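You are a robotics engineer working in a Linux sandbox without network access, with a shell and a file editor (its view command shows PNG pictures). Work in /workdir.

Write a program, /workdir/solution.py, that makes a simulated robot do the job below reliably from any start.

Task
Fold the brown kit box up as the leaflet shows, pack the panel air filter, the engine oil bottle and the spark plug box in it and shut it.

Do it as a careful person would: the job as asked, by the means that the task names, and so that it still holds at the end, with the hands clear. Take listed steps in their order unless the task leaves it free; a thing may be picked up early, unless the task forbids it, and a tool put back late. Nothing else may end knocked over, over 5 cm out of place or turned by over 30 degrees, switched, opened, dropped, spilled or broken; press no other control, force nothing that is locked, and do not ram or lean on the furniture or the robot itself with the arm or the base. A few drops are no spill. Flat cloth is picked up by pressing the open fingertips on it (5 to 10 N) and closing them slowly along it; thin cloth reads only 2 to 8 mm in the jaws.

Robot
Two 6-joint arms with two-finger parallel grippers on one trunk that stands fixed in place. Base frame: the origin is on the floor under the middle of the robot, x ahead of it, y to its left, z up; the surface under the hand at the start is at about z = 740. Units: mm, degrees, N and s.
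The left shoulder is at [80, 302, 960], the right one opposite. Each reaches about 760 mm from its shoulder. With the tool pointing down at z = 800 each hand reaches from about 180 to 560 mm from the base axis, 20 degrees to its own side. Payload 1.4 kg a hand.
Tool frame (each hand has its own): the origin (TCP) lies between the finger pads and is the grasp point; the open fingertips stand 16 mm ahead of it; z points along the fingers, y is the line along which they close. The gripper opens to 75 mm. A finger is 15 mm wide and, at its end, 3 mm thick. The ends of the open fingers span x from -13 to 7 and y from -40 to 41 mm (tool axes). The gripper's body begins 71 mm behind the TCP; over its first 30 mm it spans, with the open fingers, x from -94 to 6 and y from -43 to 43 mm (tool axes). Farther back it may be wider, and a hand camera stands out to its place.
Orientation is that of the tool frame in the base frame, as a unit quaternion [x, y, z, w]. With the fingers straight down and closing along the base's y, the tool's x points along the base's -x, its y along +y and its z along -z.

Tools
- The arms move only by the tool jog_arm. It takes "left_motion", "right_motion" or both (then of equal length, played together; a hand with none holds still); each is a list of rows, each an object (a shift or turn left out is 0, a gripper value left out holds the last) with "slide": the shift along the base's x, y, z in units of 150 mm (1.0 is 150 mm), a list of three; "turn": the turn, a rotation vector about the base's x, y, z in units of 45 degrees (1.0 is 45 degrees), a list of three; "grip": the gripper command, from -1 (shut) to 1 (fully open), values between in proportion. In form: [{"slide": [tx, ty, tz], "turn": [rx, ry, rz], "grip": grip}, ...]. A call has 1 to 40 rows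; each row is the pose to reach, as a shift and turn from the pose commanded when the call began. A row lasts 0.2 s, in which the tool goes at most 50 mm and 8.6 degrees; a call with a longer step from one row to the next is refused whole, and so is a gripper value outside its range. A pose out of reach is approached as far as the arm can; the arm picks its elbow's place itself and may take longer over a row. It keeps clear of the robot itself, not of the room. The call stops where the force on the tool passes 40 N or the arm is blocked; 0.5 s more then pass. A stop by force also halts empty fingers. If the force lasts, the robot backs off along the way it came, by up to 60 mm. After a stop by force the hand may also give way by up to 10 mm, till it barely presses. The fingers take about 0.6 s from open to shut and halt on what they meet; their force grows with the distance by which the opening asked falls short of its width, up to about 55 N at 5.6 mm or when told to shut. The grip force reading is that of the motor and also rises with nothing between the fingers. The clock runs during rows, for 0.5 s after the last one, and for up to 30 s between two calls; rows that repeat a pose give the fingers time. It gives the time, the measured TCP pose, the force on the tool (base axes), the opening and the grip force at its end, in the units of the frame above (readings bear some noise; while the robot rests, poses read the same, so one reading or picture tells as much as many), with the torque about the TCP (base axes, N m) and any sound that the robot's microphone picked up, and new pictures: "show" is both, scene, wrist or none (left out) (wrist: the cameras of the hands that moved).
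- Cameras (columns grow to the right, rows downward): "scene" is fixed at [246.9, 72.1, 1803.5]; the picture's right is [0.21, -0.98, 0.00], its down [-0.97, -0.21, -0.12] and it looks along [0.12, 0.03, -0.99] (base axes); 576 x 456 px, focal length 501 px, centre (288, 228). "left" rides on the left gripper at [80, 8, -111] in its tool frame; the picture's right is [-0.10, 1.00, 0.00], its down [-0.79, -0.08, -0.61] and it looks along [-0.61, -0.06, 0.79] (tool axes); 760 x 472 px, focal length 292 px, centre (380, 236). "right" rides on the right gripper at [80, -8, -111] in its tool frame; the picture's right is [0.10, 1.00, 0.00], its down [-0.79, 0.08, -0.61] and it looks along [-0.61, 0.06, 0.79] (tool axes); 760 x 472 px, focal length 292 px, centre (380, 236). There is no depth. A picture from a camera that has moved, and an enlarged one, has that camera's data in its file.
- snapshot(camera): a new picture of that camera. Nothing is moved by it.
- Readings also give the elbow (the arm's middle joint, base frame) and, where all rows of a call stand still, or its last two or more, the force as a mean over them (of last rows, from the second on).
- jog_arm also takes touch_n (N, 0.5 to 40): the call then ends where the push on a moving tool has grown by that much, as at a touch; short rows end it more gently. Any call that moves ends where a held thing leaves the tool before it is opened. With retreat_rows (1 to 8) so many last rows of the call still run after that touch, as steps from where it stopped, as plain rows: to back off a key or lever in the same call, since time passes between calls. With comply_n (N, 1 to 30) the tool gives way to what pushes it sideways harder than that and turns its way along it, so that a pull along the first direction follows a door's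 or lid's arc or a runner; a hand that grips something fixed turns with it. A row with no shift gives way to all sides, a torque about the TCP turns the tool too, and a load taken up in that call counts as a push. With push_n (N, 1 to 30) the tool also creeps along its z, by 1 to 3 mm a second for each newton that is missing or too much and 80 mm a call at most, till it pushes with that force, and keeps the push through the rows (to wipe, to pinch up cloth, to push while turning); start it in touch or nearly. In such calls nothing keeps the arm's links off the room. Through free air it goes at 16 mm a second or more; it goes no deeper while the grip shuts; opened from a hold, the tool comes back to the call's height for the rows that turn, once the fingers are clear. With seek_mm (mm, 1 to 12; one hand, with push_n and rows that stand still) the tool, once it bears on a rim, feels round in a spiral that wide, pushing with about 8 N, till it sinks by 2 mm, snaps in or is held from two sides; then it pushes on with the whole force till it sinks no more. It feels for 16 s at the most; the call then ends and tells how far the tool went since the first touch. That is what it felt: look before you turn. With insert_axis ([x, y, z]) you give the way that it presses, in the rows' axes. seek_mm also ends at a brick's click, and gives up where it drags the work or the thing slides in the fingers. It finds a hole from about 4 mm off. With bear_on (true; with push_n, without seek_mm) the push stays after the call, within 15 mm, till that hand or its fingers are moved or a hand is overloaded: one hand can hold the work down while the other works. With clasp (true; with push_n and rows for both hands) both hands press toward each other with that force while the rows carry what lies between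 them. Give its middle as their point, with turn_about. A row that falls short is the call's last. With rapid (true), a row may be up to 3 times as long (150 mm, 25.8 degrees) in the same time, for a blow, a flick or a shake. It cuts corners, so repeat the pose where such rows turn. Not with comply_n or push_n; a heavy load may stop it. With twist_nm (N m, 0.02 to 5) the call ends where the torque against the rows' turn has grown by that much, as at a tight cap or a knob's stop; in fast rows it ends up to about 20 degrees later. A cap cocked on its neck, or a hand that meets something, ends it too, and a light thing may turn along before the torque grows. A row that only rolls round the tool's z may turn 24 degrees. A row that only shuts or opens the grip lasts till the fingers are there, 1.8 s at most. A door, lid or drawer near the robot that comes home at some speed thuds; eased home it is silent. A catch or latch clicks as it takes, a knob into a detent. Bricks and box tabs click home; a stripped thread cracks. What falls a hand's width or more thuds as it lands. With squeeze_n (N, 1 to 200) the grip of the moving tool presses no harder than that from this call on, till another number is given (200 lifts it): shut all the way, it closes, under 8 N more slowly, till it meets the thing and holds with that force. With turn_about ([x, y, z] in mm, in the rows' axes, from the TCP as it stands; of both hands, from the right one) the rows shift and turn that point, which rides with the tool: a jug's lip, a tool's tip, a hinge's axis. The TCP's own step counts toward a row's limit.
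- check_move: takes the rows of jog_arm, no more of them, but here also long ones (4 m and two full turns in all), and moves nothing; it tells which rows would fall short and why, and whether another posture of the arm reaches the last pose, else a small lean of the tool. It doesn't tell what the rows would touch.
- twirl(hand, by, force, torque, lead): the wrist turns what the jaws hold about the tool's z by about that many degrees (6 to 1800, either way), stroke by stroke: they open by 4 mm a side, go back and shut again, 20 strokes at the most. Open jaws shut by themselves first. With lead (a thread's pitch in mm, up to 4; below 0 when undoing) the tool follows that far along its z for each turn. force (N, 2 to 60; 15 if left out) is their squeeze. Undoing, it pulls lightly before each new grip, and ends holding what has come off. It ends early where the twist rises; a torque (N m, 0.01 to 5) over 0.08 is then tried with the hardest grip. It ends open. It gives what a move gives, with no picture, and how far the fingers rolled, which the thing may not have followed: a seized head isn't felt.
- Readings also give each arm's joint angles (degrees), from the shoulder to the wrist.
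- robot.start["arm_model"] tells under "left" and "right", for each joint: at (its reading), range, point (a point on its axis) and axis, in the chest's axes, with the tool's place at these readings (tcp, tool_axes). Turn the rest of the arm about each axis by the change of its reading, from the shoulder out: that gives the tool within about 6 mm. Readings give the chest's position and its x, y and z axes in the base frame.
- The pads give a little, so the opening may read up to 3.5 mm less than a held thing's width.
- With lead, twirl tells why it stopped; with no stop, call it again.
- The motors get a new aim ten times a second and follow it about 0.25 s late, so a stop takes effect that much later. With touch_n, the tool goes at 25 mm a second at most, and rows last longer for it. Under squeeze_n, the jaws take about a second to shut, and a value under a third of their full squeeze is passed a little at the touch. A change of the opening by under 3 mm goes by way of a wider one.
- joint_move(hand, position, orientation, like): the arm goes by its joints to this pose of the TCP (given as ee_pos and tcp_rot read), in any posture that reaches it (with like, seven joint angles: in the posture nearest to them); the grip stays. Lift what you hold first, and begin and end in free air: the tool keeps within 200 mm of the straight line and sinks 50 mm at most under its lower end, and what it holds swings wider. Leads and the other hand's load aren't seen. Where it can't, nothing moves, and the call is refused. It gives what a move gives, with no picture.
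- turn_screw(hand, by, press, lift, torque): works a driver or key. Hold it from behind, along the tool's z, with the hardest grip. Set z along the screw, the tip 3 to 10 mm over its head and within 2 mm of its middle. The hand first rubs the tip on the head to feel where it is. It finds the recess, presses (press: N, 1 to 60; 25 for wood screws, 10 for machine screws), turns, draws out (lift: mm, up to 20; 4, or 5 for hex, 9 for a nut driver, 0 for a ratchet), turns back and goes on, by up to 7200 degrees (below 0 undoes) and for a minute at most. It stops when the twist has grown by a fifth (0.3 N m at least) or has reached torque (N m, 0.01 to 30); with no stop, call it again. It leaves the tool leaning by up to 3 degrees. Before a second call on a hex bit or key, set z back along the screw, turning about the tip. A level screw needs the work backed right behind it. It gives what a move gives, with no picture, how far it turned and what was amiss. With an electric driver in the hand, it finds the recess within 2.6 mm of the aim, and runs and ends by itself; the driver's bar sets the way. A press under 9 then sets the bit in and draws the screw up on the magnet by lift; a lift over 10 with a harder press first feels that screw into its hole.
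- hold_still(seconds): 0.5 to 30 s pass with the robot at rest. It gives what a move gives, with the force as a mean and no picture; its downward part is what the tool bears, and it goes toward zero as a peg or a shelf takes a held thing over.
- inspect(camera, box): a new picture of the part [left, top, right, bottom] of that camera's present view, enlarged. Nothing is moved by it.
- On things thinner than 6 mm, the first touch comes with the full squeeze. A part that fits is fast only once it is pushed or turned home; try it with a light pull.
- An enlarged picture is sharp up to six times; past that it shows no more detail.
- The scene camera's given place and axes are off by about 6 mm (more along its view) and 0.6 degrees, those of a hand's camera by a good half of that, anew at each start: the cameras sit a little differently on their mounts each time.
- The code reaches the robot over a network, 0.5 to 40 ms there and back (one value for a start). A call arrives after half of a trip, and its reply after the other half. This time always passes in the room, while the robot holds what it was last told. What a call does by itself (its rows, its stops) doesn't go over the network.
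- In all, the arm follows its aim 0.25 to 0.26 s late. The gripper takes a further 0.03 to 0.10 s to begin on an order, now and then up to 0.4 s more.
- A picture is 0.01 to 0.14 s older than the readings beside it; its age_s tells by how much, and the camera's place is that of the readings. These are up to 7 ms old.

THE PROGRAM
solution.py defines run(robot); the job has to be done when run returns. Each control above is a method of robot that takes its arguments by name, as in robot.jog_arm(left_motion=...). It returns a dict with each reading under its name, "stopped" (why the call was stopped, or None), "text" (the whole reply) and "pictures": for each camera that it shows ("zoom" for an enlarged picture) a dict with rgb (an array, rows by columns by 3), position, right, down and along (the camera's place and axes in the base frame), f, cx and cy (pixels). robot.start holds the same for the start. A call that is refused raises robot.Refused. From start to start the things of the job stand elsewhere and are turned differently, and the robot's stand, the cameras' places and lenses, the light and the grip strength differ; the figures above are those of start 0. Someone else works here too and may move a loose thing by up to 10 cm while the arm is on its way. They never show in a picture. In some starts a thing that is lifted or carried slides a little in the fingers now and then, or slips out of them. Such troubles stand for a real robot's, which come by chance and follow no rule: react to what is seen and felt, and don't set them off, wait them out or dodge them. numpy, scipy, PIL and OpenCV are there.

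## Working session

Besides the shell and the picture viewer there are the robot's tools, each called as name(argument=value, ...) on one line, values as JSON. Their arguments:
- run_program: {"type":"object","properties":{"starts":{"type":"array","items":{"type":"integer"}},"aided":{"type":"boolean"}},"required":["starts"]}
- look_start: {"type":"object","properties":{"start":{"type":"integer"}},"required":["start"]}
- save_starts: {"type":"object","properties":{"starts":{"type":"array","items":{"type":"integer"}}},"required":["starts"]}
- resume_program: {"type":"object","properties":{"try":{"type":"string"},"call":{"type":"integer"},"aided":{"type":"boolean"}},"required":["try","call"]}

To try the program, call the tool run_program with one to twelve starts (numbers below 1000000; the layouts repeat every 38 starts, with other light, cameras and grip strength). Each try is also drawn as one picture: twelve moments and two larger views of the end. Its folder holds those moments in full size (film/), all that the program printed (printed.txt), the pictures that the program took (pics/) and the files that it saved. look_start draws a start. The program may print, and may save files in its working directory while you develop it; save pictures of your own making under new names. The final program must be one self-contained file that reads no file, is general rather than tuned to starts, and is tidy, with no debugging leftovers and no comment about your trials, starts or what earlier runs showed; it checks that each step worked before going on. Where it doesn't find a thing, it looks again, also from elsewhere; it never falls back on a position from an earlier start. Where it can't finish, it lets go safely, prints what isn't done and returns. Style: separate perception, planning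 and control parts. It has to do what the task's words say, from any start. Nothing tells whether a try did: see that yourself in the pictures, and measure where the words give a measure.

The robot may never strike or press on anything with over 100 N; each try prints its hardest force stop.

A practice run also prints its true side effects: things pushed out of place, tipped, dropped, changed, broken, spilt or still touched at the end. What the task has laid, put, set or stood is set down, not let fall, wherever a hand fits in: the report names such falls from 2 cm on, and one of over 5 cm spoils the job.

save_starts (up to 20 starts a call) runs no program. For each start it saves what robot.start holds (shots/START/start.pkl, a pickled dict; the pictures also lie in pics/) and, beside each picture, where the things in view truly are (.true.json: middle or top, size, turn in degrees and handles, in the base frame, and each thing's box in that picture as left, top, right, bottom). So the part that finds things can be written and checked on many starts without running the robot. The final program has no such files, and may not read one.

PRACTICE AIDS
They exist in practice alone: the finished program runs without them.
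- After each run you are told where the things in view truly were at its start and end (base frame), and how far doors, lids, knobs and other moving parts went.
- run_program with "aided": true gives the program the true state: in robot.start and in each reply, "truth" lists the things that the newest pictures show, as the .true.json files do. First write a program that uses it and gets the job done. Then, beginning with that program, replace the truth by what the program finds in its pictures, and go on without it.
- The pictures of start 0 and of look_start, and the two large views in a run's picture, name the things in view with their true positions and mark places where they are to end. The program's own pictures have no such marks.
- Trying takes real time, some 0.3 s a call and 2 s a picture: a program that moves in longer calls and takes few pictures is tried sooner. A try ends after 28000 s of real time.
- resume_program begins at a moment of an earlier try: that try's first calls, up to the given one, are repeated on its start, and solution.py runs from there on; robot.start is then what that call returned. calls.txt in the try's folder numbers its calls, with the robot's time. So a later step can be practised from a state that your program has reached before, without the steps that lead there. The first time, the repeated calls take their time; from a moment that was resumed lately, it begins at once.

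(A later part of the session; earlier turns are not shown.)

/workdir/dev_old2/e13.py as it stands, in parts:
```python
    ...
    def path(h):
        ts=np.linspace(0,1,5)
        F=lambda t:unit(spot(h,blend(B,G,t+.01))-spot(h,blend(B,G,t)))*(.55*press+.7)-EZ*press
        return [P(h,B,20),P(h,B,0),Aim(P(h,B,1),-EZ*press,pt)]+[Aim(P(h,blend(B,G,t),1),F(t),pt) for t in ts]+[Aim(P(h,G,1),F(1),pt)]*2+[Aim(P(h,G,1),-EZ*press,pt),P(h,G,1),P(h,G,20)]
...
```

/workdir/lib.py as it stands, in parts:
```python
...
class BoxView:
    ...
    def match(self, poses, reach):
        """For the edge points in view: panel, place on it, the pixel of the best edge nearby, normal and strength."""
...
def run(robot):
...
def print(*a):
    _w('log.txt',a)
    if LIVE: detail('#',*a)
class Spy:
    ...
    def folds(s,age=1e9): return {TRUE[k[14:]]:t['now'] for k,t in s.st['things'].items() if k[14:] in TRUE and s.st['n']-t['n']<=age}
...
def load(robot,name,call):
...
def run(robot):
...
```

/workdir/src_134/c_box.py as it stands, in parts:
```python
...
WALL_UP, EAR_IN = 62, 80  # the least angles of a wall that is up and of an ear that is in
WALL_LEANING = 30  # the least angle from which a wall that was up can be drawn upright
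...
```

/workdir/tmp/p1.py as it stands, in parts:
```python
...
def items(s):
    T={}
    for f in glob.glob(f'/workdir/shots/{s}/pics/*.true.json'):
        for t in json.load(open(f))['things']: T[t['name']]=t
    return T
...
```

resume_program(try="135_start50554", call=275, aided=true)

```text
start 50554: the program ran to its end; ended at 862 s after 305 calls; force stops 5, the hardest at 46 N; side effects: none; picture: runs/136_start50554/film.png
truly, at the start (base frame, mm): brown kit box middle [386.0, 91.0, 741.0], turned 119.0 degrees; panel air filter middle [497.0, 335.0, 750.0], turned 177.0 degrees; brown kit box inside top [382.0, 89.0, 743.0], turned 119.0 degrees; engine oil bottle middle [344.0, -247.0, 752.0], turned 4.0 degrees; spark plug box middle [272.0, 364.0, 752.0], turned 95.0 degrees; brown kit box right wall top middle [311.0, 226.0, 741.0], turned to 0.0 degrees (shut 90.0, open 0.0); brown kit box right outer wall middle [326.0, 198.0, 741.0], turned to -0.0 degrees (shut 90.0, open 0.0); brown kit box lid middle [233.0, 6.0, 741.0], turned to -0.0 degrees (shut 90.0, open 0.0); brown kit box right inner wall middle [295.0, 254.0, 741.0], turned to 0.0 degrees (shut 90.0, open 0.0); brown kit box left lid wing middle [282.0, -85.0, 741.0], turned to 0.0 degrees (shut 90.0, open 0.0); brown kit box back wall middle [309.0, 48.0, 741.0], turned to -0.0 degrees (shut 90.0, open 0.0); brown kit box right front ear middle [405.0, 234.0, 741.0], turned to -0.0 degrees (shut 90.0, open 0.0); brown kit box left back ear middle [366.0, -53.0, 741.0], turned to 0.0 degrees (shut 90.0, open 0.0); brown kit box right back ear middle [254.0, 150.0, 741.0], turned to 0.0 degrees (shut 90.0, open 0.0); brown kit box tuck flap middle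 [161.0, -34.0, 741.0], turned to -0.0 degrees (shut 90.0, open 0.0); brown kit box right lid wing middle [182.0, 96.0, 741.0], turned to 0.0 degrees (shut 90.0, open 0.0)
truly, at the end (base frame, mm): brown kit box middle [435.0, -12.0, 741.0], turned -89.0 degrees; panel air filter middle [575.0, 403.0, 750.0], turned -175.0 degrees; brown kit box inside top [439.0, -12.0, 743.0], turned -89.0 degrees; engine oil bottle middle [584.0, -335.0, 752.0], turned -2.0 degrees; spark plug box middle [416.0, 451.0, 752.0], turned 11.0 degrees; brown kit box right inner wall middle [440.0, -199.0, 742.0], turned to 0.5 degrees (shut 90.0, open 0.0); brown kit box left wall top middle [432.0, 117.0, 791.0], turned to 31.0 degrees (shut 90.0, open 0.0); brown kit box right front ear middle [396.0, -99.0, 775.0], turned to 100.2 degrees (shut 90.0, open 0.0); brown kit box left inner wall middle [433.0, 91.0, 806.0], turned to 72.3 degrees (shut 90.0, open 0.0); brown kit box right wall top middle [439.0, -167.0, 742.0], turned to 0.6 degrees (shut 90.0, open 0.0); brown kit box left front ear middle [392.0, 71.0, 775.0], turned to 101.7 degrees (shut 90.0, open 0.0); brown kit box right outer wall middle [438.0, -135.0, 742.0], turned to 0.1 degrees (shut 90.0, open 0.0); brown kit box left outer wall middle [432.0, 99.0, 765.0], turned to 52.4 degrees (shut 90.0, open 0.0); brown kit box right lid wing middle [526.0, -113.0, 854.0], turned to 0.0 degrees (shut 90.0, open 0.0); brown kit box left lid wing middle [521.0, 93.0, 854.0], turned to -0.3 degrees (shut 90.0, open 0.0); brown kit box right back ear middle [478.0, -98.0, 774.0], turned to 97.5 degrees (shut 90.0, open 0.0)
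truly, parts that move: brown kit box right wall top turns from 90 (shut) to 0 (open) degrees: 0 at the start, 0 to 0.9 on the way, 0.6 at the end; brown kit box right outer wall turns from 90 (shut) to 0 (open) degrees: -0 at the start, -0 to 2.5 on the way, 0.1 at the end; brown kit box lid turns from 90 (shut) to 0 (open) degrees: -0 at the start, -27.3 to 52.8 on the way, -2.1 at the end; brown kit box right inner wall turns from 90 (shut) to 0 (open) degrees: 0 at the start, 0 to 0.6 on the way, 0.5 at the end; brown kit box left lid wing turns from 90 (shut) to 0 (open) degrees: 0 at the start, -0.4 to 0.1 on the way, -0.3 at the end; brown kit box back wall turns from 90 (shut) to 0 (open) degrees: -0 at the start, -0 to 140.2 on the way, 76.6 at the end; brown kit box right front ear turns from 90 (shut) to 0 (open) degrees: -0 at the start, -10 to 172 on the way, 100.2 at the end; brown kit box left back ear turns from 90 (shut) to 0 (open) degrees: 0 at the start, -4 to 172 on the way, 101.5 at the end
```

```bash
cd /workdir && cut -c1-200 runs/136_start50554/log.txt; sed -n '/^def fold_ears/,/^def lower_lid/p' src/h_skills.py | sed -n '22,230p'
```

```text
275 331s set the box in its place, facing the robot
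 true (421.8,3.2,-90.3) F=75 B=73 | err (0.1,-0.3,0.1) q0.94
287 350s fold the left ears in
 true (420.9,3.4,-89.9) F=68 B=66 LFe=102 LBe=102 | err (0.2,-0.3,0.2) q0.93
306 392s fold the right ears in
 true (420.3,3.0,-90.1) F=67 B=70 LFe=102 LBe=102 RFe=102 RBe=100 | err (0.1,-0.4,0.2) q0.95
325 438s roll the left side wall over
 change 0.005
 true (422.5,3.5,-89.7) F=75 B=76 lid=-3 LFe=102 LBe=90 Lo=52 Lt=31 Li=72 RFe=101 RBe=98 | err (0.6,-0.3,0.1) Lt=11 Li=-10 q0.96
379 521s roll the left side wall over
Trying to roll the left side wall over: the side wall doesn't give way
 true (422.7,-3.2,-88.7) F=75 B=76 lid=-3 LFe=102 LBe=102 Lo=52 Lt=31 Li=72 RFe=101 RBe=99 | err (0.5,-0.1,0.1) Lt=6 Li=-5 q0.96
410 575s roll the left side wall over
Trying to roll the left side wall over: the side wall doesn't give way
 true (423.8,-9.1,-88.0) F=75 B=76 lid=-3 LFe=102 LBe=102 Lo=52 Lt=31 Li=72 RFe=101 RBe=99 | err (0.1,-0.4,0.0) q0.95
441 628s roll the left side wall over
Trying to roll the left side wall over: stopped in row 1 (left hand): the force on the tool passed its limit at 45 N (the readings are from after the stop); the commanded pose is now the measured one
 true (424.4,-13.8,-87.3) F=75 B=77 lid=-2 LFe=102 LBe=102 Lo=52 Lt=31 Li=72 RFe=100 RBe=99 | err (0.5,-0.3,0.1) Li=7 q0.95
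473 681s roll the left side wall over
Trying to roll the left side wall over: the side wall doesn't give way
 true (424.9,-19.8,-86.1) F=75 B=77 lid=-2 LFe=102 LBe=102 Lo=52 Lt=31 Li=72 RFe=100 RBe=100 | err (0.4,-0.2,-0.0) Lt=-5 Li=6 q0.95
504 736s set the box in its place, facing the robot
 true (426.9,-0.9,-90.3) F=75 B=73 lid=-2 LFe=102 LBe=102 Lo=52 Lt=31 Li=72 RFe=100 RBe=100 | err (0.1,-0.0,0.0) Lt=-4 Li=5 q0.95
516 754s roll the left side wall over
Trying to roll the left side wall over: the side wall doesn't give way
 true (424.1,-7.1,-88.1) F=75 B=77 lid=-2 LFe=92 LBe=102 Lo=52 Lt=31 Li=72 RFe=101 RBe=100 | err (0.3,0.0,0.0) q0.96
547 804s roll the left side wall over
Trying to roll the left side wall over: stopped in row 1 (left hand): the force on the tool passed its limit at 46 N (the readings are from after the stop); the commanded pose is now the measured one
 true (427.0,-10.7,-88.5) F=75 B=77 lid=-2 LFe=102 LBe=102 Lo=52 Lt=31 Li=72 RFe=100 RBe=98 | err (0.2,-0.2,0.1) Lt=-10 Li=14 q0.95
579 856s roll the left side wall over
EXC run:2254 work:2091 Mishap('could not roll the left side wall over')
end call 579 clock 856 real 652
        arms.move({hand: [raised(ear_aim(side, -1, angle).T, z) for angle, z in way_back]})
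    pin.leave(90)


def wall_aim(side, angle, push=0):
    """Angles up to 90 raise the outer wall; the next 180 roll the inner wall over with the inner finger."""
    radius = np.interp(angle, (30, 90, 150, 195, 240, 265), (43, 37, 37, 43, 39, 30))
    outer, rim, behind = min(angle, 90), angle - max(angle - 90, 0) / 2, np.interp(angle, (150, 200), (4, 1.4))
    place = arc(0, 93.2, WALL, outer) + arc(0, 0, 6.8, rim) + arc(0, 0, radius, angle, behind)
    opening = max(0, np.interp(angle, (110, 160), (0, 1)) * (np.interp(angle, (180, 230), (104, 95)) - place[1]))
    stance = np.interp(angle, (20, 130), (15, 34)), np.interp(angle, (20, 90, 170, 215), (58, 45, 15, 0))
    return side.aim(place, stance, (0, -opening / 2, 16), arc_force(angle, push), opening)


class Clamp:
    """A hand that grips the box on its own side and can tip it about the outermost edge there."""

    def __init__(self, world, hand, T, edge, point, press):
        self.arms, self.hand, self.side = world.arms, hand, Side(world.box, hand)
        self.T, self.edge, self.point, self.press = T, edge, apply(inv(T), self.side.point(point)), press

    def tipped(self, angle):
        return self.side.tipped(self.T, self.edge, angle)

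    def against(self, force=(0, 0, 0)):
        return Aim(self.T, self.side.vector((0, 0.7 * force[1], -self.press)), self.point)

    def leave(self):
        self.arms.move({self.hand: self.T})
        self.arms.grip(self.hand, 36)
        self.arms.move({self.hand: [raised(self.T, 48), raised(drawn_back(self.T, 40), 48)]})


def clamp_back_ear(world, hand):
    """Grips the back ear and with it draws the back wall upright."""
    arms, side, corner = world.arms, Side(world.box, hand), (59, 88, 0)

    def grip(wall, height=0, opening=None):
        T = hinge(side.point(corner), side.axes @ EY, 92 - wall) @ side.aim((24, 85, 16), (46, 0, -7)).T
        return Aim(raised(T, height), opening=opening)

    leaning = world.folds["back"] - 2
    arms.swing(hand, grip(80, 80).T)
    arms.move({hand: [grip(leaning + 8, 55, 40)] * 3 + [grip(leaning), grip(leaning, opening=10)]}, settle=1)
    arms.pinch(hand, "the back ear", squeeze=6)
    arms.move({hand: [*map(grip, np.linspace(leaning, 92, 5)[1:]), grip(92, -3), grip(92)]}, speed=50)
    arms.pinch(hand, "the back ear")
    if arms.reply[hand + "_grip_force"] < 15:
        raise Mishap("the grip on the back ear is too weak")
    return Clamp(world, hand, grip(87.5).T, 215, (59, 40, 0), 7)


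def clamp_side_wall(world, hand):
    T = Side(world.box, hand).aim((0, 90, 36), (25, 0), (0, 0, 0)).T
    world.arms.swing(hand, drawn_back(T, 85))
    world.arms.move({hand: [Aim(drawn_back(T, 60), opening=50)] * 3 + [T]})
    world.arms.pinch(hand, "the side wall", squeeze=25)
    return Clamp(world, hand, T, 95, (0, 90, 36), 10)


def right_front_wall(world, hand):
    """Pinches the front wall upright."""
    arms, side = world.arms, Side(world.box, hand)

    def grip(u, back=0, opening=None):
        return side.aim((u, 42, 30), (0, 35, 0, 90), (0, 0, 16 + back), opening=opening)

    arms.swing(hand, grip(-68, 90).T)
    arms.move({hand: [grip(-68, 65, 50)] * 3 + [grip(-68), grip(-63, opening=24), grip(-59, opening=8)]}, settle=1)
    arms.pinch(hand, "the front wall")
    arms.grip(hand, 40)
    arms.move({hand: grip(-59, 90)})


def seat_tabs(world, hand):
    """Pinches the double wall shut and strokes down it, which draws the inner wall's tabs into their slots."""
    arms, side = world.arms, Side(world.box, hand)

    def grip(z, pull=0):
        return side.aim((0, 89, z), (34, 0), force=(0, 0, -pull))

    for squeeze in (25, 32, 40):
        arms.pinch(hand, "the side wall")
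        with contextlib.suppress(Mishap):
            arms.move({hand: grip(33)})
            arms.grip(hand, 0, squeeze)
            arms.move({hand: [grip(28, 10), grip(14, 18), grip(14, 4)]}, speed=50)
        arms.grip(hand, 20)
        if arms.clicks >= TABS:
            break
        arms.move({hand: grip(32)})
    arms.move({hand: side.aim((0, 89, 75), (20, 0))})


def rim_aim(side, v, z, force=0, lean=0):
    return side.aim((0, v, z), (20, lean, 0, -60), force=(0, 0, -force), opening=0)


def press_rim(world, hand):
    """Presses twice on the rim's inner edge, which levels it and sends the tabs fully home."""
    side = Side(world.box, hand)
    stages = ((75, 0), (60, 0), (59, 21), (59, 21), (60, 0), (75, 0))
    pressing = [rim_aim(side, v, z, force) for v in (85, 82) for z, force in stages]
    world.arms.move({hand: pressing + [side.aim((-30, 120, 130), (22, 10, 0, -30))]}, speed=100)


def get_under_side_wall(world, hand, clamp):
    """Tips the box so that the fingertips get under the flat side wall."""
    arms, side = world.arms, Side(world.box, hand)
    arms.swing(hand, side.aim((0, 250, 60), (15, 58, -10)).T)
    before = world.snapshot(clamp.hand)
    arms.move({hand: side.aim((0, 240, 10), (15, 58, -10), opening=0), clamp.hand: clamp.tipped(6)}, settle=2)
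    arms.move({hand: side.aim((0, 200, 10), (15, 58))})
    arms.move({clamp.hand: [clamp.T, clamp.against()]}, speed=60)
    if view_change(before, world.snapshot(clamp.hand)) > 0.04:
        raise Mishap("the box has turned in the grip")


def straddle_side_wall(world, hand):
    """Sets the parted fingers over a side wall that stands, so that it can't spring open."""
    T = Side(world.box, hand).aim((0, 87, 32), (34, 0)).T
    world.arms.swing(hand, drawn_back(T, 85))
    world.arms.move({hand: [Aim(drawn_back(T, 60), opening=50)] * 3 + [T, Aim(T, opening=20)]}, settle=2)


def crease_rim(world, hand, clamp):
    """Sets the fingertips on the top edge of a sprung side wall, swings it upright and presses its rim level."""
    arms, side, leaning = world.arms, Side(world.box, hand), 90 - world.folds[hand + " outer"]

    def on_edge(z, out):
        return side.tipped(rim_aim(side, 90, z, lean=10).T, 93.2, out)

    arms.swing(hand, on_edge(110, leaning))
    arms.move({hand: on_edge(70, leaning), clamp.hand: clamp.against()})
    arms.move({hand: [on_edge(60.5, out) for out in np.linspace(leaning, 0, 5)]}, speed=60)
    with contextlib.suppress(Mishap):
        arms.move({hand: [rim_aim(side, 87, 59, force, lean=-15) for force in (8, 21, 21)]}, speed=60)
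    arms.move({hand: [on_edge(100, 0), side.aim((-30, 170, 130), (25, 30))]})


def refold_side_wall(world, hand, clamp):
    """Stands up a side wall that has sprung half open, and slides the parted fingers down over its rim."""
    arms, side = world.arms, Side(world.box, hand)

    def astride(z, lean, opening, out=0):
        return Aim(side.tipped(side.aim((0, 95, z), (34, lean), (0, opening / 2, 16)).T, 93.2, out), opening=opening)

    path = [astride(42, 22, 44, out) for out in np.linspace(100 - world.folds[hand + " outer"], 0, 5)]
    arms.swing(hand, drawn_back(path[0].T, 70))
    arms.move({hand: Aim(drawn_back(path[0].T, 40), opening=44), clamp.hand: clamp.against()}, settle=2)
    arms.move({hand: path}, speed=80)
    for stage in ((52, 30, 24), (50, 10, 22), (42, 0, 22), (34, 0, 22), (30, 0, 16)):
        arms.move({hand: astride(*stage)}, speed=60)
        if arms.lag(hand) > 18:
            raise Mishap("the side wall doesn't give way")


def roll_side_wall(world, hand, clamp):
    """Pushes the side wall up and over in sweeps, and checks after each that it has followed."""
    side = Side(world.box, hand)
    for angles in (range(15, 106, 15), (122, 135), (150, 165), (180, 195), (210,), (225, 240), (250, 260)):
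        pushes = np.interp(angles, (15, 30, 90, 110, 180, 230), (0, 1.5, 1.5, 2.5, 3.5, 0))
        world.arms.move({hand: [wall_aim(side, angle, push) for angle, push in zip(angles, pushes)],
                         clamp.hand: [clamp.against(force) for force in map(arc_force, angles, pushes)]}, speed=80)
        if world.arms.lag(hand) > 14:
            raise Mishap("the side wall doesn't give way")


def fold_side_wall(world, hand):
    """Raises a side wall, rolls it over the ears and locks it, while the other hand holds the box.

    The wall counts as locked once its tabs have clicked, or once it has been pressed home again while standing.
    """
    arms, stood, other_stands = world.arms, side_stands(world.folds, hand), side_stands(world.folds, other(hand))
    arms.clicks = 0
    world.locked.discard(hand)
    if stood:
        world.folds |= sprung_side(hand)  # what the next look is to test for, besides a wall that stands
        straddle_side_wall(world, hand)
    clamp = (clamp_side_wall if other_stands else clamp_back_ear)(world, other(hand))
    if stood:
        arms.move({clamp.hand: clamp.against()})
    elif world.folds[hand + " rim"] + world.folds[hand + " inner"] > 25:
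        if hand in world.stroked:
            crease_rim(world, hand, clamp)
        refold_side_wall(world, hand, clamp)
    else:
        if not other_stands:
            arms.move({clamp.hand: clamp.against()})
            right_front_wall(world, hand)
        get_under_side_wall(world, hand, clamp)
        roll_side_wall(world, hand, clamp)
    seat_tabs(world, hand)
    world.stroked.add(hand)
    press_rim(world, hand)
    if arms.clicks or stood:
        world.locked.add(hand)
    clamp.leave()


# ======================================================================================================
# Control: the lid
# ======================================================================================================

HELD_GAPE = 90


def flap_aim(box, hand, flap, gape, angle, back=0, opening=None):
    """A grip on the tuck flap or on a hand's own lid wing, or the pose that far back from it."""
```

```bash
cd /workdir && W=200 ./dt 136_start50554 325 410
```

```text
326 clamp_back_ear SW r[31 83 104]F[3 -3 1]o0.0 
327 clamp_back_ear r[32 86 28]F[1 -1 0]o9.9 
328 clamp_back_ear r[32 85 28]F[2 -1 -1]o2.8 RBe=97
329 clamp_back_ear r[24 84 16]F[-3 1 0]o3.0 B=92
330 clamp_back_ear r[24 84 16]F[0 -1 0]o2.1 
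331 fsw r[23 86 17]F[0 -1 -5]o2.1 B=88
332 right_front_wall SW l[-68 94 103]F[3 -1 0]o0.0 r[23 86 17]F[1 0 -6]o2.1 
333 right_front_wall l[-60 42 30]F[3 -2 -1]o8.3 r[23 86 17]F[1 -1 -6]o2.1 F=86
334 right_front_wall l[-60 42 30]F[2 -2 -1]o2.3 r[23 86 17]F[1 0 -7]o2.1 F=90
335 right_front_wall l[-60 42 30]F[1 0 -1]o40.2 r[23 86 17]F[1 -1 -6]o2.1 F=75
336 right_front_wall l[-58 93 104]F[-4 1 1]o40.2 r[23 86 17]F[1 -1 -7]o2.1 
337 get_under_side_wall SW l[-1 250 60]F[1 -1 -2]o40.2 r[23 86 17]F[1 0 -6]o2.1 
339 get_under_side_wall l[-1 239 10]F[1 0 -2]o0.0 r[23 90 31]F[-2 2 1]o2.1 Ro=2 B=83 RBe=95 z=757 yaw=-92 tilt=6
340 get_under_side_wall l[0 199 9]F[2 1 -2]o0.0 r[23 91 31]F[-2 1 1]o2.1 
341 get_under_side_wall l[0 199 9]F[2 0 -1]o0.0 r[23 87 17]F[1 -1 -10]o2.1 B=88 Lo=8 Lt=4 Li=4 x=431 z=742 tilt=0
# change 0.005
343 roll_side_wall l[-1 85 102]F[-1 -3 1]o0.0 r[23 85 17]F[1 0 -9]o2.1 RBe=97 Lo=91 Lt=9 Li=7
344 roll_side_wall l[-2 71 90]F[1 -2 -3]o17.9 r[23 85 17]F[0 -1 -8]o2.1 Lt=33 Li=14 yaw=-90
345 roll_side_wall l[-1 75 69]F[0 1 -2]o51.8 r[24 86 17]F[3 -3 -8]o2.1 Lt=62 Li=12
346 roll_side_wall l[-1 76 48]F[2 -1 -3]o55.7 r[24 88 16]F[2 -1 -9]o2.1 Lt=49 Li=65 LFe=95
347 roll_side_wall l[2 73 43]F[2 -1 -2]o47.8 r[24 88 16]F[1 0 -9]o2.1 Lo=87 Li=75 LFe=89
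348 roll_side_wall l[4 80 36]F[10 -2 -25]o30.8 r[24 87 16]F[3 -3 -7]o2.1 LBe=100 Lo=91 Lt=38 Li=102 LFe=93
349 roll_side_wall l[6 84 37]F[7 -2 -20]o21.6 r[24 87 16]F[2 -2 -8]o2.3 LBe=94 Lt=36 Li=116 LFe=90
350 seat_tabs l[6 86 37]F[9 -3 -19]o17.0 r[24 87 16]F[2 -2 -7]o2.3 LBe=92 Lt=41 Li=118
351 seat_tabs l[6 87 37]F[8 -4 -18]o15.4 r[24 87 16]F[2 -2 -8]o2.3 Lt=45
352 seat_tabs l[6 87 38]F[1 0 -6]o14.5 r[24 87 16]F[3 -2 -9]o2.3 Lt=47
353 seat_tabs l[5 87 38]F[0 0 -5]o15.0 r[24 87 16]F[3 -2 -9]o2.3 Lt=49 Li=116
354 seat_tabs l[4 89 15]F[-3 1 -9]o8.7 r[24 87 16]F[1 -2 -6]o2.3 LBe=90 Lt=58 Li=122
355 seat_tabs l[-2 86 11]F[0 0 -3]o19.8 r[24 87 17]F[2 -1 -8]o2.3 Lt=50 Li=120 F=81
356 seat_tabs l[0 85 31]F[-2 1 2]o19.8 r[24 86 17]F[1 0 -8]o2.3 B=91 Lt=47 Li=117 z=744 tilt=3
357 seat_tabs l[-1 89 31]F[0 0 0]o8.1 r[24 87 17]F[1 -1 -8]o2.3 Lt=57 Li=122
358 seat_tabs l[-1 89 31]F[-1 2 -1]o8.3 r[24 86 17]F[2 -1 -8]o2.1 
359 seat_tabs l[-1 89 31]F[-2 2 0]o8.3 r[24 86 17]F[1 -1 -8]o2.1 
 STOP 360 stopped in row 8 (left hand): the force on the tool passed its limit at 44 N (the readings are from after the 
360 seat_tabs l[-2 90 24]F[2 -1 -12]o8.5 r[26 85 17]F[0 -2 -3]o2.1 Lt=60 Li=120 z=742 tilt=0
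361 seat_tabs l[0 88 26]F[0 0 -1]o20.5 r[26 85 17]F[1 -1 -1]o2.1 Lt=52 Li=115
362 seat_tabs l[1 87 32]F[-2 3 2]o19.8 r[26 85 17]F[1 -1 -1]o2.1 Lt=48 x=433
363 seat_tabs l[0 90 32]F[1 0 0]o8.3 r[26 85 17]F[1 -1 -1]o2.1 Lt=57 Li=122
364 seat_tabs l[0 90 32]F[1 -1 0]o8.3 r[26 85 17]F[0 -1 -2]o2.1 
365 seat_tabs l[0 90 32]F[1 -1 0]o8.3 r[26 85 17]F[0 -1 -1]o2.1 
 STOP 366 stopped in row 7 (left hand): the force on the tool passed its limit at 45 N (the readings are from after the 
366 seat_tabs l[1 91 29]F[7 -3 -16]o8.3 r[27 85 17]F[-1 -1 1]o2.1 Lt=59 Li=120
367 seat_tabs l[3 89 32]F[0 1 -1]o20.5 r[26 85 17]F[0 0 0]o2.1 RFe=100 Lt=51 Li=112
368 seat_tabs l[-2 87 31]F[0 0 0]o20.5 r[26 85 17]F[-1 0 0]o2.1 Lo=89
369 seat_tabs l[-6 92 73]F[3 -1 0]o19.6 r[27 84 17]F[0 0 1]o2.1 RFe=102 RBe=99 Lo=60 Lt=32 Li=75 LFe=88 x=430
370 press_rim l[-37 122 126]F[-3 1 0]o0.0 r[26 84 17]F[0 -1 -1]o2.1 Li=72 LFe=102
371 leave l[-38 123 126]F[-2 1 1]o0.0 r[25 83 18]F[-1 0 0]o2.1 
372 leave l[-38 123 126]F[-2 1 1]o0.0 r[25 85 19]F[-2 1 2]o36.1 Ro=0 B=76 F=75
373 leave l[-38 123 126]F[-2 0 0]o0.0 r[-2 82 95]F[-3 2 1]o36.1 Lo=52
374 rest SW r[-2 81 95]F[-1 1 1]o36.1 
375 rest SW 
376 rest r[-182 362 258]F[0 0 0]o0.0 
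# 379 521s roll the left side wall over
380 clamp_back_ear SW r[29 84 104]F[3 -3 1]o0.0 
381 clamp_back_ear r[31 86 26]F[1 0 -1]o9.9 
382 clamp_back_ear r[31 84 25]F[0 0 -1]o2.8 
383 clamp_back_ear r[25 84 17]F[1 -1 0]o3.0 B=92
384 clamp_back_ear r[25 84 17]F[-2 1 0]o2.1 
385 crease_rim SW l[0 161 86]F[3 -1 -1]o0.0 r[25 84 17]F[-1 2 0]o2.1 
386 crease_rim l[-1 136 55]F[1 1 -2]o0.0 r[24 86 17]F[0 1 -6]o2.1 B=87 RBe=97
387 crease_rim l[-1 91 64]F[5 -6 -11]o0.0 r[24 86 17]F[0 1 -6]o2.1 LBe=103 Lo=91 Lt=45 Li=60 LFe=104
388 crease_rim l[-7 93 57]F[1 0 -27]o0.0 r[25 87 17]F[1 1 -6]o2.1 LBe=111 Lt=53 Li=48 LFe=106
389 crease_rim l[-30 170 130]F[-3 1 1]o0.0 r[25 87 17]F[0 0 -8]o2.1 Lt=31 Li=68
390 refsw SW l[-39 176 65]F[-1 0 -1]o0.0 r[25 87 17]F[1 0 -6]o2.1 Lo=52 LFe=96
391 refsw l[-22 151 57]F[0 0 -2]o43.5 r[25 87 17]F[0 0 -7]o2.1 LBe=102
392 refsw l[2 76 52]F[2 -3 -3]o43.9 r[25 87 17]F[0 2 -6]o2.1 Lo=87 Li=77 LFe=135
 STOP 393 stopped in row 2 (left hand): the held thing left the tool
393 refsw l[6 86 61]F[2 -2 -2]o26.2 r[28 89 20]F[-1 -1 0]o2.1 Lo=83 Lt=29 LFe=116 x=432 y=-4
394 refsw l[8 78 61]F[3 -4 -10]o21.9 r[27 89 20]F[0 -1 0]o2.1 LBe=107 Lo=91 LFe=118
395 refsw l[12 77 57]F[10 -4 -25]o21.4 r[27 91 19]F[-2 -2 0]o2.1 LBe=118 Lt=38 Li=67 LFe=121 x=434
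# Trying to roll the left side wall over: the side wall doesn't give way
396 withdraw l[17 74 63]F[2 -2 -1]o31.3 r[27 91 19]F[-1 -2 -1]o2.1 LBe=102 Lo=89 Lt=36 Li=70 LFe=116
397 withdraw l[-16 75 111]F[-3 2 1]o41.4 r[27 89 19]F[-1 -1 -1]o2.1 RBe=99 Lo=52 Lt=31 Li=72 LFe=102 x=431
398 withdraw l[-16 73 203]F[1 -2 1]o51.3 r[27 89 19]F[1 -1 -2]o2.1 
399 withdraw l[-16 73 303]F[2 -2 2]o61.4 r[27 89 19]F[0 -2 -1]o2.1 
400 withdraw l[-16 73 303]F[2 -2 2]o61.4 r[25 89 18]F[2 -1 0]o12.0 B=76
401 withdraw l[-16 73 303]F[2 -3 1]o61.4 r[-11 85 62]F[-2 2 2]o22.1 
402 withdraw l[-16 73 303]F[1 -3 2]o61.4 r[-15 85 149]F[-1 0 1]o32.2 
403 withdraw l[-16 73 303]F[1 -2 2]o61.4 r[-17 85 247]F[0 -1 2]o41.9 
404 rest SW r[-18 85 248]F[-2 2 -1]o41.9 
405 rest l[-180 357 258]F[0 0 0]o0.0 r[-18 85 248]F[-1 1 0]o41.9 
406 rest SW 
407 rest r[-186 361 258]F[-1 0 0]o0.0 
# 410 575s roll the left side wall over
```

```bash
cd /workdir && python3 - <<'E'
import glob,re
for d in sorted(glob.glob('runs/1[2-3][0-9]_start*')):
    try: L=open(d+'/log.txt').read().split('\n')
    except: continue
    for i,l in enumerate(L):
        if re.match(r'\d+ \d+s roll the left',l):
            c=int(l.split()[0])
            import subprocess
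            o=subprocess.run(['./dt',d[5:],str(c),str(c+26)],capture_output=True,text=True,env={'W':'220','PATH':'/usr/bin:/bin:/usr/local/bin'}).stdout.split('\n')
            Fs=[m[1] for x in o if 'right_front' in x for m in [re.search(r' F=(\d+)',x)] if m]
            Lt=[m[1] for x in o if 'roll_side' in x for m in [re.search(r' Lt=(\d+)',x)] if m]
            Li=[m[1] for x in o if 'roll_side' in x for m in [re.search(r' Li=(\d+)',x)] if m]
            print(d[5:],re.findall(r' [FB]=\d+',L[i-1].split('|')[0]),Fs,Lt[-3:],Li[-3:]); break
E
```

```text
128_start11517 [] [] [] []
130_start12687 [' F=74', ' B=71'] ['84', '89', '84'] ['78', '98', '83'] ['39', '49', '82']
130_start30025 [' F=74', ' B=71'] ['83', '89', '84'] ['83', '98', '84'] ['36', '50', '81']
130_start30034 [' F=74', ' B=65'] ['85', '90', '84'] ['80', '96', '80'] ['40', '57', '86']
130_start30035 [' F=72', ' B=70'] ['82', '89', '84'] ['77', '92', '83'] ['40', '55', '83']
130_start30037 [' F=72', ' B=62'] ['87', '90', '83'] ['68', '89', '80'] ['50', '62', '87']
130_start30077 [' F=76', ' B=62'] ['83', '89', '84'] ['76', '91', '79'] ['44', '56', '87']
130_start30082 [' F=75', ' B=68'] ['86', '90', '84'] ['76', '93', '81'] ['42', '53', '85']
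130_start30087 [' F=74', ' B=66'] ['82', '89', '84'] ['81', '96', '82'] ['38', '54', '83']
130_start30100 [' F=74', ' B=70'] ['83', '89', '84'] ['70', '91', '84'] ['50', '56', '80']
130_start30105 [' F=78', ' B=67'] ['86', '90', '84'] ['82', '98', '78'] ['37', '54', '86']
130_start30130 [' F=73', ' B=70'] ['83', '90', '84'] ['73', '94', '83'] ['43', '52', '82']
130_start30135 [' F=76', ' B=64'] ['84', '89', '84'] ['64', '92', '84'] ['24', '56', '81']
135_start40794 [' F=72', ' B=65'] ['82', '88', '83'] ['78', '93', '85'] ['41', '52', '79']
135_start50008 [' F=74', ' B=69'] ['85', '89', '84'] ['80', '98', '73'] ['41', '51', '97']
135_start50047 [' F=75', ' B=70'] ['85', '90', '84'] ['74', '96', '70'] ['46', '52', '107']
135_start50086 [' F=75', ' B=70'] ['85', '90', '85'] ['70', '97', '79'] ['20', '50', '89']
135_start50125 [' F=76', ' B=64'] ['83', '89', '85'] ['83', '98', '84'] ['34', '52', '81']
135_start50242 [' F=72', ' B=60'] ['85', '89', '82'] ['71', '84', '75'] ['46', '61', '88']
135_start50281 [' F=75', ' B=68'] ['86', '90', '84'] ['64', '92', '81'] ['54', '58', '85']
135_start50398 [' F=74', ' B=69'] ['84', '89', '85'] ['73', '98', '84'] ['46', '49', '81']
135_start50437 [' F=73', ' B=72'] ['83', '89', '83'] ['75', '89', '75'] ['43', '61', '88']
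135_start50515 [' F=74', ' B=64'] ['81', '90', '83'] ['71', '89', '70'] ['48', '58', '105']
135_start50593 [' F=73', ' B=69'] ['84', '90', '83'] ['64', '90', '80'] ['54', '59', '86']
136_start50554 [' F=67', ' B=70'] ['86', '90', '75'] ['49', '38', '36'] ['75', '102', '116']
```

```bash
cd /workdir && sed -n 1,14p src/c_box.py && ./ed <<'E'
sub('''WALL_UP, EAR_IN = 62, 80  # the least angles of a wall that is up and of an ear that is in
''','''WALL_UP = {"back": 62, "front": 81}  # the least angles; the back wall is held upright later, the front wall isn't
EAR_IN = 80  # the least angle of an ear that is in
''')
sub('''    if folds["back"] < WALL_UP:''','''    if folds["back"] < WALL_UP["back"]:''')
sub('''    if min(folds["front"], folds["back"]) < (WALL_LEANING if turned else WALL_UP):''','''    if any(folds[wall] < (WALL_LEANING if turned else least) for wall, least in WALL_UP.items()):''')
E
grep -n "WALL_UP" src/*.py dev/*.py; ./mk 'USE_TRUTH=False; RESUME=("135_start50554",275); STOP_AT="pack the"'
```

```text
# ======================================================================================================
# Models: the box and the parts
# ======================================================================================================
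# The box's frame lies in the middle of its floor, x toward its right wall and y toward the lid.

CARD = 2.8
WALL, LID, TUCK = 58.0, 114.5, 52.3
TABS = 2  # on each inner wall
WALL_UP, EAR_IN = 62, 80  # the least angles of a wall that is up and of an ear that is in
WALL_LEANING = 30  # the least angle from which a wall that was up can be drawn upright
LOWERED_GAPE, SHUT_GAPE = 55, 4  # the widest gapes of a lid whose wings are in and of one that is shut


class Panel(NamedTuple):
src/c_box.py:9:WALL_UP = {"back": 62, "front": 81}  # the least angles; the back wall is held upright later, the front wall isn't
src/i_job.py:29:    if folds["back"] < WALL_UP["back"]:
src/i_job.py:38:    if any(folds[wall] < (WALL_LEANING if turned else least) for wall, least in WALL_UP.items()):
```

resume_program(try="135_start50554", call=275, aided=true)

```text
start 50554: the program ran to its end; ended at 602 s after 141 calls; force stops 1, the hardest at 40 N; side effects: none; picture: runs/137_start50554/film.png
truly, at the start (base frame, mm): brown kit box middle [386.0, 91.0, 741.0], turned 119.0 degrees; panel air filter middle [497.0, 335.0, 750.0], turned 177.0 degrees; brown kit box inside top [382.0, 89.0, 743.0], turned 119.0 degrees; engine oil bottle middle [344.0, -247.0, 752.0], turned 4.0 degrees; spark plug box middle [272.0, 364.0, 752.0], turned 95.0 degrees; brown kit box right wall top middle [311.0, 226.0, 741.0], turned to 0.0 degrees (shut 90.0, open 0.0); brown kit box right outer wall middle [326.0, 198.0, 741.0], turned to -0.0 degrees (shut 90.0, open 0.0); brown kit box lid middle [233.0, 6.0, 741.0], turned to -0.0 degrees (shut 90.0, open 0.0); brown kit box right inner wall middle [295.0, 254.0, 741.0], turned to 0.0 degrees (shut 90.0, open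 0.0); brown kit box left lid wing middle [282.0, -85.0, 741.0], turned to 0.0 degrees (shut 90.0, open 0.0); brown kit box back wall middle [309.0, 48.0, 741.0], turned to -0.0 degrees (shut 90.0, open 0.0); brown kit box right front ear middle [405.0, 234.0, 741.0], turned to -0.0 degrees (shut 90.0, open 0.0); brown kit box left back ear middle [366.0, -53.0, 741.0], turned to 0.0 degrees (shut 90.0, open 0.0); brown kit box right back ear middle [254.0, 150.0, 741.0], turned to 0.0 degrees (shut 90.0, open 0.0); brown kit box tuck flap middle [161.0, -34.0, 741.0], turned to -0.0 degrees (shut 90.0, open 0.0); brown kit box right lid wing middle [182.0, 96.0, 741.0], turned to 0.0 degrees (shut 90.0, open 0.0)
truly, at the end (base frame, mm): brown kit box middle [429.0, -1.0, 741.0], turned -89.0 degrees; panel air filter middle [575.0, 403.0, 750.0], turned -175.0 degrees; brown kit box inside top [433.0, -1.0, 743.0], turned -89.0 degrees; engine oil bottle middle [584.0, -335.0, 752.0], turned -2.0 degrees; spark plug box middle [416.0, 451.0, 752.0], turned 11.0 degrees; brown kit box left lid wing middle [493.0, 103.0, 858.0], turned to 0.0 degrees (shut 90.0, open 0.0); brown kit box left wall top middle [428.0, 89.0, 799.0], turned to 91.6 degrees (shut 90.0, open 0.0); brown kit box left front ear middle [393.0, 88.0, 771.0], turned to 89.5 degrees (shut 90.0, open 0.0); brown kit box right wall top middle [430.0, -92.0, 799.0], turned to 93.6 degrees (shut 90.0, open 0.0); brown kit box right front ear middle [395.0, -92.0, 771.0], turned to 89.6 degrees (shut 90.0, open 0.0); brown kit box right lid wing middle [496.0, -104.0, 858.0], turned to 0.0 degrees (shut 90.0, open 0.0); brown kit box left outer wall middle [428.0, 92.0, 771.0], turned to 89.5 degrees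 (shut 90.0, open 0.0); brown kit box right outer wall middle [430.0, -95.0, 771.0], turned to 89.5 degrees (shut 90.0, open 0.0); brown kit box left inner wall middle [428.0, 85.0, 771.0], turned to 87.7 degrees (shut 90.0, open 0.0); brown kit box right inner wall middle [430.0, -88.0, 771.0], turned to 85.7 degrees (shut 90.0, open 0.0); brown kit box right back ear middle [464.0, -91.0, 770.0], turned to 89.5 degrees (shut 90.0, open 0.0)
truly, parts that move: brown kit box right wall top turns from 90 (shut) to 0 (open) degrees: 0 at the start, 0 to 95.7 on the way, 93.6 at the end; brown kit box right outer wall turns from 90 (shut) to 0 (open) degrees: -0 at the start, -0 to 90.8 on the way, 89.5 at the end; brown kit box lid turns from 90 (shut) to 0 (open) degrees: -0 at the start, -1.9 to -0 on the way, -1.9 at the end; brown kit box right inner wall turns from 90 (shut) to 0 (open) degrees: 0 at the start, 0 to 111.4 on the way, 85.7 at the end; brown kit box left lid wing turns from 90 (shut) to 0 (open) degrees: 0 at the start, 0 to 0 on the way, 0 at the end; brown kit box back wall turns from 90 (shut) to 0 (open) degrees: -0 at the start, -0 to 91.8 on the way, 87.7 at the end; brown kit box right front ear turns from 90 (shut) to 0 (open) degrees: -0 at the start, -19.7 to 172 on the way, 89.6 at the end; brown kit box left back ear turns from 90 (shut) to 0 (open) degrees: 0 at the start, -1 to 172 on the way, 89.5 at the end
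```

```bash
cd /workdir && cut -c1-200 runs/137_start50554/log.txt; W=200 ./dt 137_start50554 275 300
```

```text
275 331s fold the front wall up
 true (408.2,16.7,175.4) F=85 B=74 LFe=-8 RFe=-8 | err (1.1,0.2,0.1) q0.96
293 367s set the box in its place, facing the robot
 true (425.9,2.3,-89.9) F=84 B=73 LFe=-8 RFe=-8 | err (-0.1,-0.2,-0.0) q0.95
305 389s fold the left ears in
 true (424.7,2.2,-89.5) F=76 B=66 LFe=102 LBe=102 RFe=-8 | err (-0.2,-0.1,0.0) q0.91
324 431s fold the right ears in
 true (424.0,2.3,-89.9) F=76 B=69 LFe=102 LBe=102 RFe=102 RBe=100 | err (0.4,-0.1,0.2) q0.95
343 478s roll the left side wall over
 change 0.004
 NOTE 371 heard click, click
 true (423.6,0.8,-88.7) F=85 B=87 LFe=90 LBe=90 Lo=90 Lt=93 Li=86 RFe=101 RBe=98 | err (-0.4,-0.9,0.1) Lt=-3 Li=4 q0.95
383 541s roll the right side wall over
 change 0.002
 NOTE 403 heard click, click
 true (421.0,0.2,-89.2) F=86 B=88 lid=-2 LFe=90 LBe=90 Lo=90 Lt=92 Li=88 RFe=90 RBe=90 Ro=90 Rt=94 Ri=86 | err (-0.1,-1.0,0.2) Rt=-4 Ri=4 q0.93
415 596s pack the panel air filter
end call 415 clock 596 real 469
276 fold_front_wall SW l[-28 171 80]F[2 0 -2]o0.0 
277 fold_front_wall l[-28 170 80]F[0 0 -1]o0.0 r[-24 10 153]F[1 1 -1]o0.0 
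278 take l[-28 170 80]F[1 0 -1]o0.0 r[-26 10 16]F[0 0 -1]o0.0 
279 take l[-28 170 80]F[0 0 -2]o0.0 r[-30 13 0]F[-1 2 -19]o0.0 
280 fold_front_wall l[-28 141 26]F[-1 0 -1]o0.0 r[-30 13 0]F[-1 2 -18]o0.0 
281 wedge l[-28 126 3]F[-1 -1 -1]o0.0 r[-30 13 0]F[0 2 -18]o0.0 
282 wedge l[-28 109 4]F[0 -1 2]o0.0 r[-30 9 1]F[1 -5 -18]o0.0 
283 turn l[-31 21 34]F[3 -8 -7]o0.0 r[-30 10 1]F[0 0 -19]o0.0 RFe=-13 F=142 LFe=-13
284 fold_front_wall l[-32 20 33]F[3 -6 -7]o0.0 r[-30 10 1]F[-1 -1 -19]o0.0 RFe=-20 LFe=-20
285 release l[-27 84 44]F[-1 0 -1]o0.0 r[-30 13 0]F[0 0 -19]o0.0 RFe=-8 F=85 LFe=-8
286 fold_front_wall l[-27 201 121]F[0 1 1]o0.0 r[-30 13 0]F[0 1 -20]o0.0 
287 leave l[-26 201 121]F[0 0 2]o0.0 r[-25 10 105]F[0 1 3]o0.0 
288 fold_front_wall l[-26 201 121]F[-1 0 1]o0.0 r[-60 260 260]F[0 1 1]o0.0 
289 rest SW r[-61 260 260]F[0 0 0]o0.0 
290 rest SW 
# 293 367s set the box in its place, facing the robot
294 carry_box r[-35 10 250]F[2 -3 2]o0.0 
295 carry_box r[-41 -67 89]F[1 -1 0]o59.6 
296 carry_box r[-40 -60 30]F[0 1 -2]o59.6 
297 carry_box r[-40 -60 28]F[1 -2 0]o2.3 y=14
298 carry_box r[-37 60 31]F[1 -1 0]o2.3 x=434 y=0 z=743 yaw=-90
299 carry_box r[-63 40 30]F[0 0 0]o49.9 z=741
300 carry_box r[-69 39 121]F[0 -1 2]o49.9 
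```

```bash
cd /workdir && ls runs/135_start50242 | head -30; grep -n "pickle\|def checkpoint" dev/harness.py | head
```

```text
calls.txt
ck.pkl
detail.txt
film
film.png
log.txt
look_0080.pkl
look_0099.pkl
look_0127.pkl
look_0153.pkl
look_0180.pkl
look_0203.pkl
look_0224.pkl
look_0252.pkl
look_0270.pkl
look_0282.pkl
look_0301.pkl
look_0320.pkl
look_0373.pkl
look_0405.pkl
look_0425.pkl
look_0453.pkl
look_0482.pkl
look_0514.pkl
look_0539.pkl
pics
printed.txt
solution.py
4:import pickle, os, time, builtins, traceback, sys
78:    if LIVE: pickle.dump((W.robot.st['n'],zlib.compress(pickle.dumps((W.robot.st,_plain(W))))),open('ck.pkl','ab'))
82:    while n<call: n,d=pickle.load(f)
84:    st,d=pickle.loads(zlib.decompress(d));W=_back(d)
109:    if LIVE: pickle.dump(dict(pics=[dict(png=cv2.imencode('.png',p.data['rgb'])[1],f=p.data['f'],cx=p.data['cx'],cy=p.data['cy'],camera=p.camera) for p in pictures],box=box,folds=folds,expected=expected,true_box=Bt,true_folds=Ft,fresh=list(R.folds(3)),got=(B,F),n=R.st['n']),open(f"look_{R.st['n']:04d}.pkl",'wb'))
137:                    while n<r[1]: n,d=pickle.load(f)
138:                    t=pickle.loads(zlib.decompress(d))[0]['things']['brown kit box']
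159:            elif picture.camera[2,3]<1200: pickle.dump((picture.data,picture.camera,part.name,Tt),open(f"miss_{R.st['n']}.pkl",'wb'))
```

```bash
cd /workdir && python3 - <<'E'
import glob,re,pickle,sys
sys.path.insert(0,'.')
for d in sorted(glob.glob('runs/1[2-3][0-9]_start*')):
    try: L=open(d+'/log.txt').read().split('\n')
    except: continue
    for i,l in enumerate(L):
        if re.match(r'\d+ \d+s fold the front wall',l):
            c=int(l.split()[0])
            f=[x for x in sorted(glob.glob(d+'/look_*.pkl')) if int(x[-8:-4])>c]
            if f:
                p=pickle.load(open(f[0],'rb'))
                print(d[5:],'%.1f %.1f'%(p['true_folds']['front'],p['got'][1]['front']-p['true_folds']['front']),end=' | ')
E
```

```text
130_start12687 83.9 0.7 | 130_start30025 84.1 -0.3 | 130_start30034 84.1 0.4 | 130_start30035 83.5 -0.6 | 130_start30037 82.3 -0.0 | 130_start30077 83.4 -0.4 | 130_start30082 83.5 0.4 | 130_start30087 84.1 -0.5 | 130_start30100 83.3 -1.6 | 130_start30105 84.1 -0.8 | 130_start30130 83.7 -0.7 | 130_start30135 83.5 -1.3 | 135_start40794 82.6 0.7 | 135_start50008 84.0 0.0 | 135_start50047 83.7 0.1 | 135_start50086 84.4 -1.2 | 135_start50125 84.6 -1.2 | 135_start50242 81.6 0.0 | 135_start50281 83.3 0.2 | 135_start50398 84.7 -1.0 | 135_start50437 83.0 -0.7 | 135_start50515 82.3 -1.4 | 135_start50554 74.9 -1.7 | 135_start50593 82.8 -0.7 | 137_start50554 85.0 0.3 | 
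```

```bash
cd /workdir && cp -r src src_137 && ./mk 'USE_TRUTH=False' && python3 -c "print([50008+39*k for k in (17,18,19,21,22,23,24,26,27,29,30,31)])"
```

```text
[50671, 50710, 50749, 50827, 50866, 50905, 50944, 51022, 51061, 51139, 51178, 51217]
```

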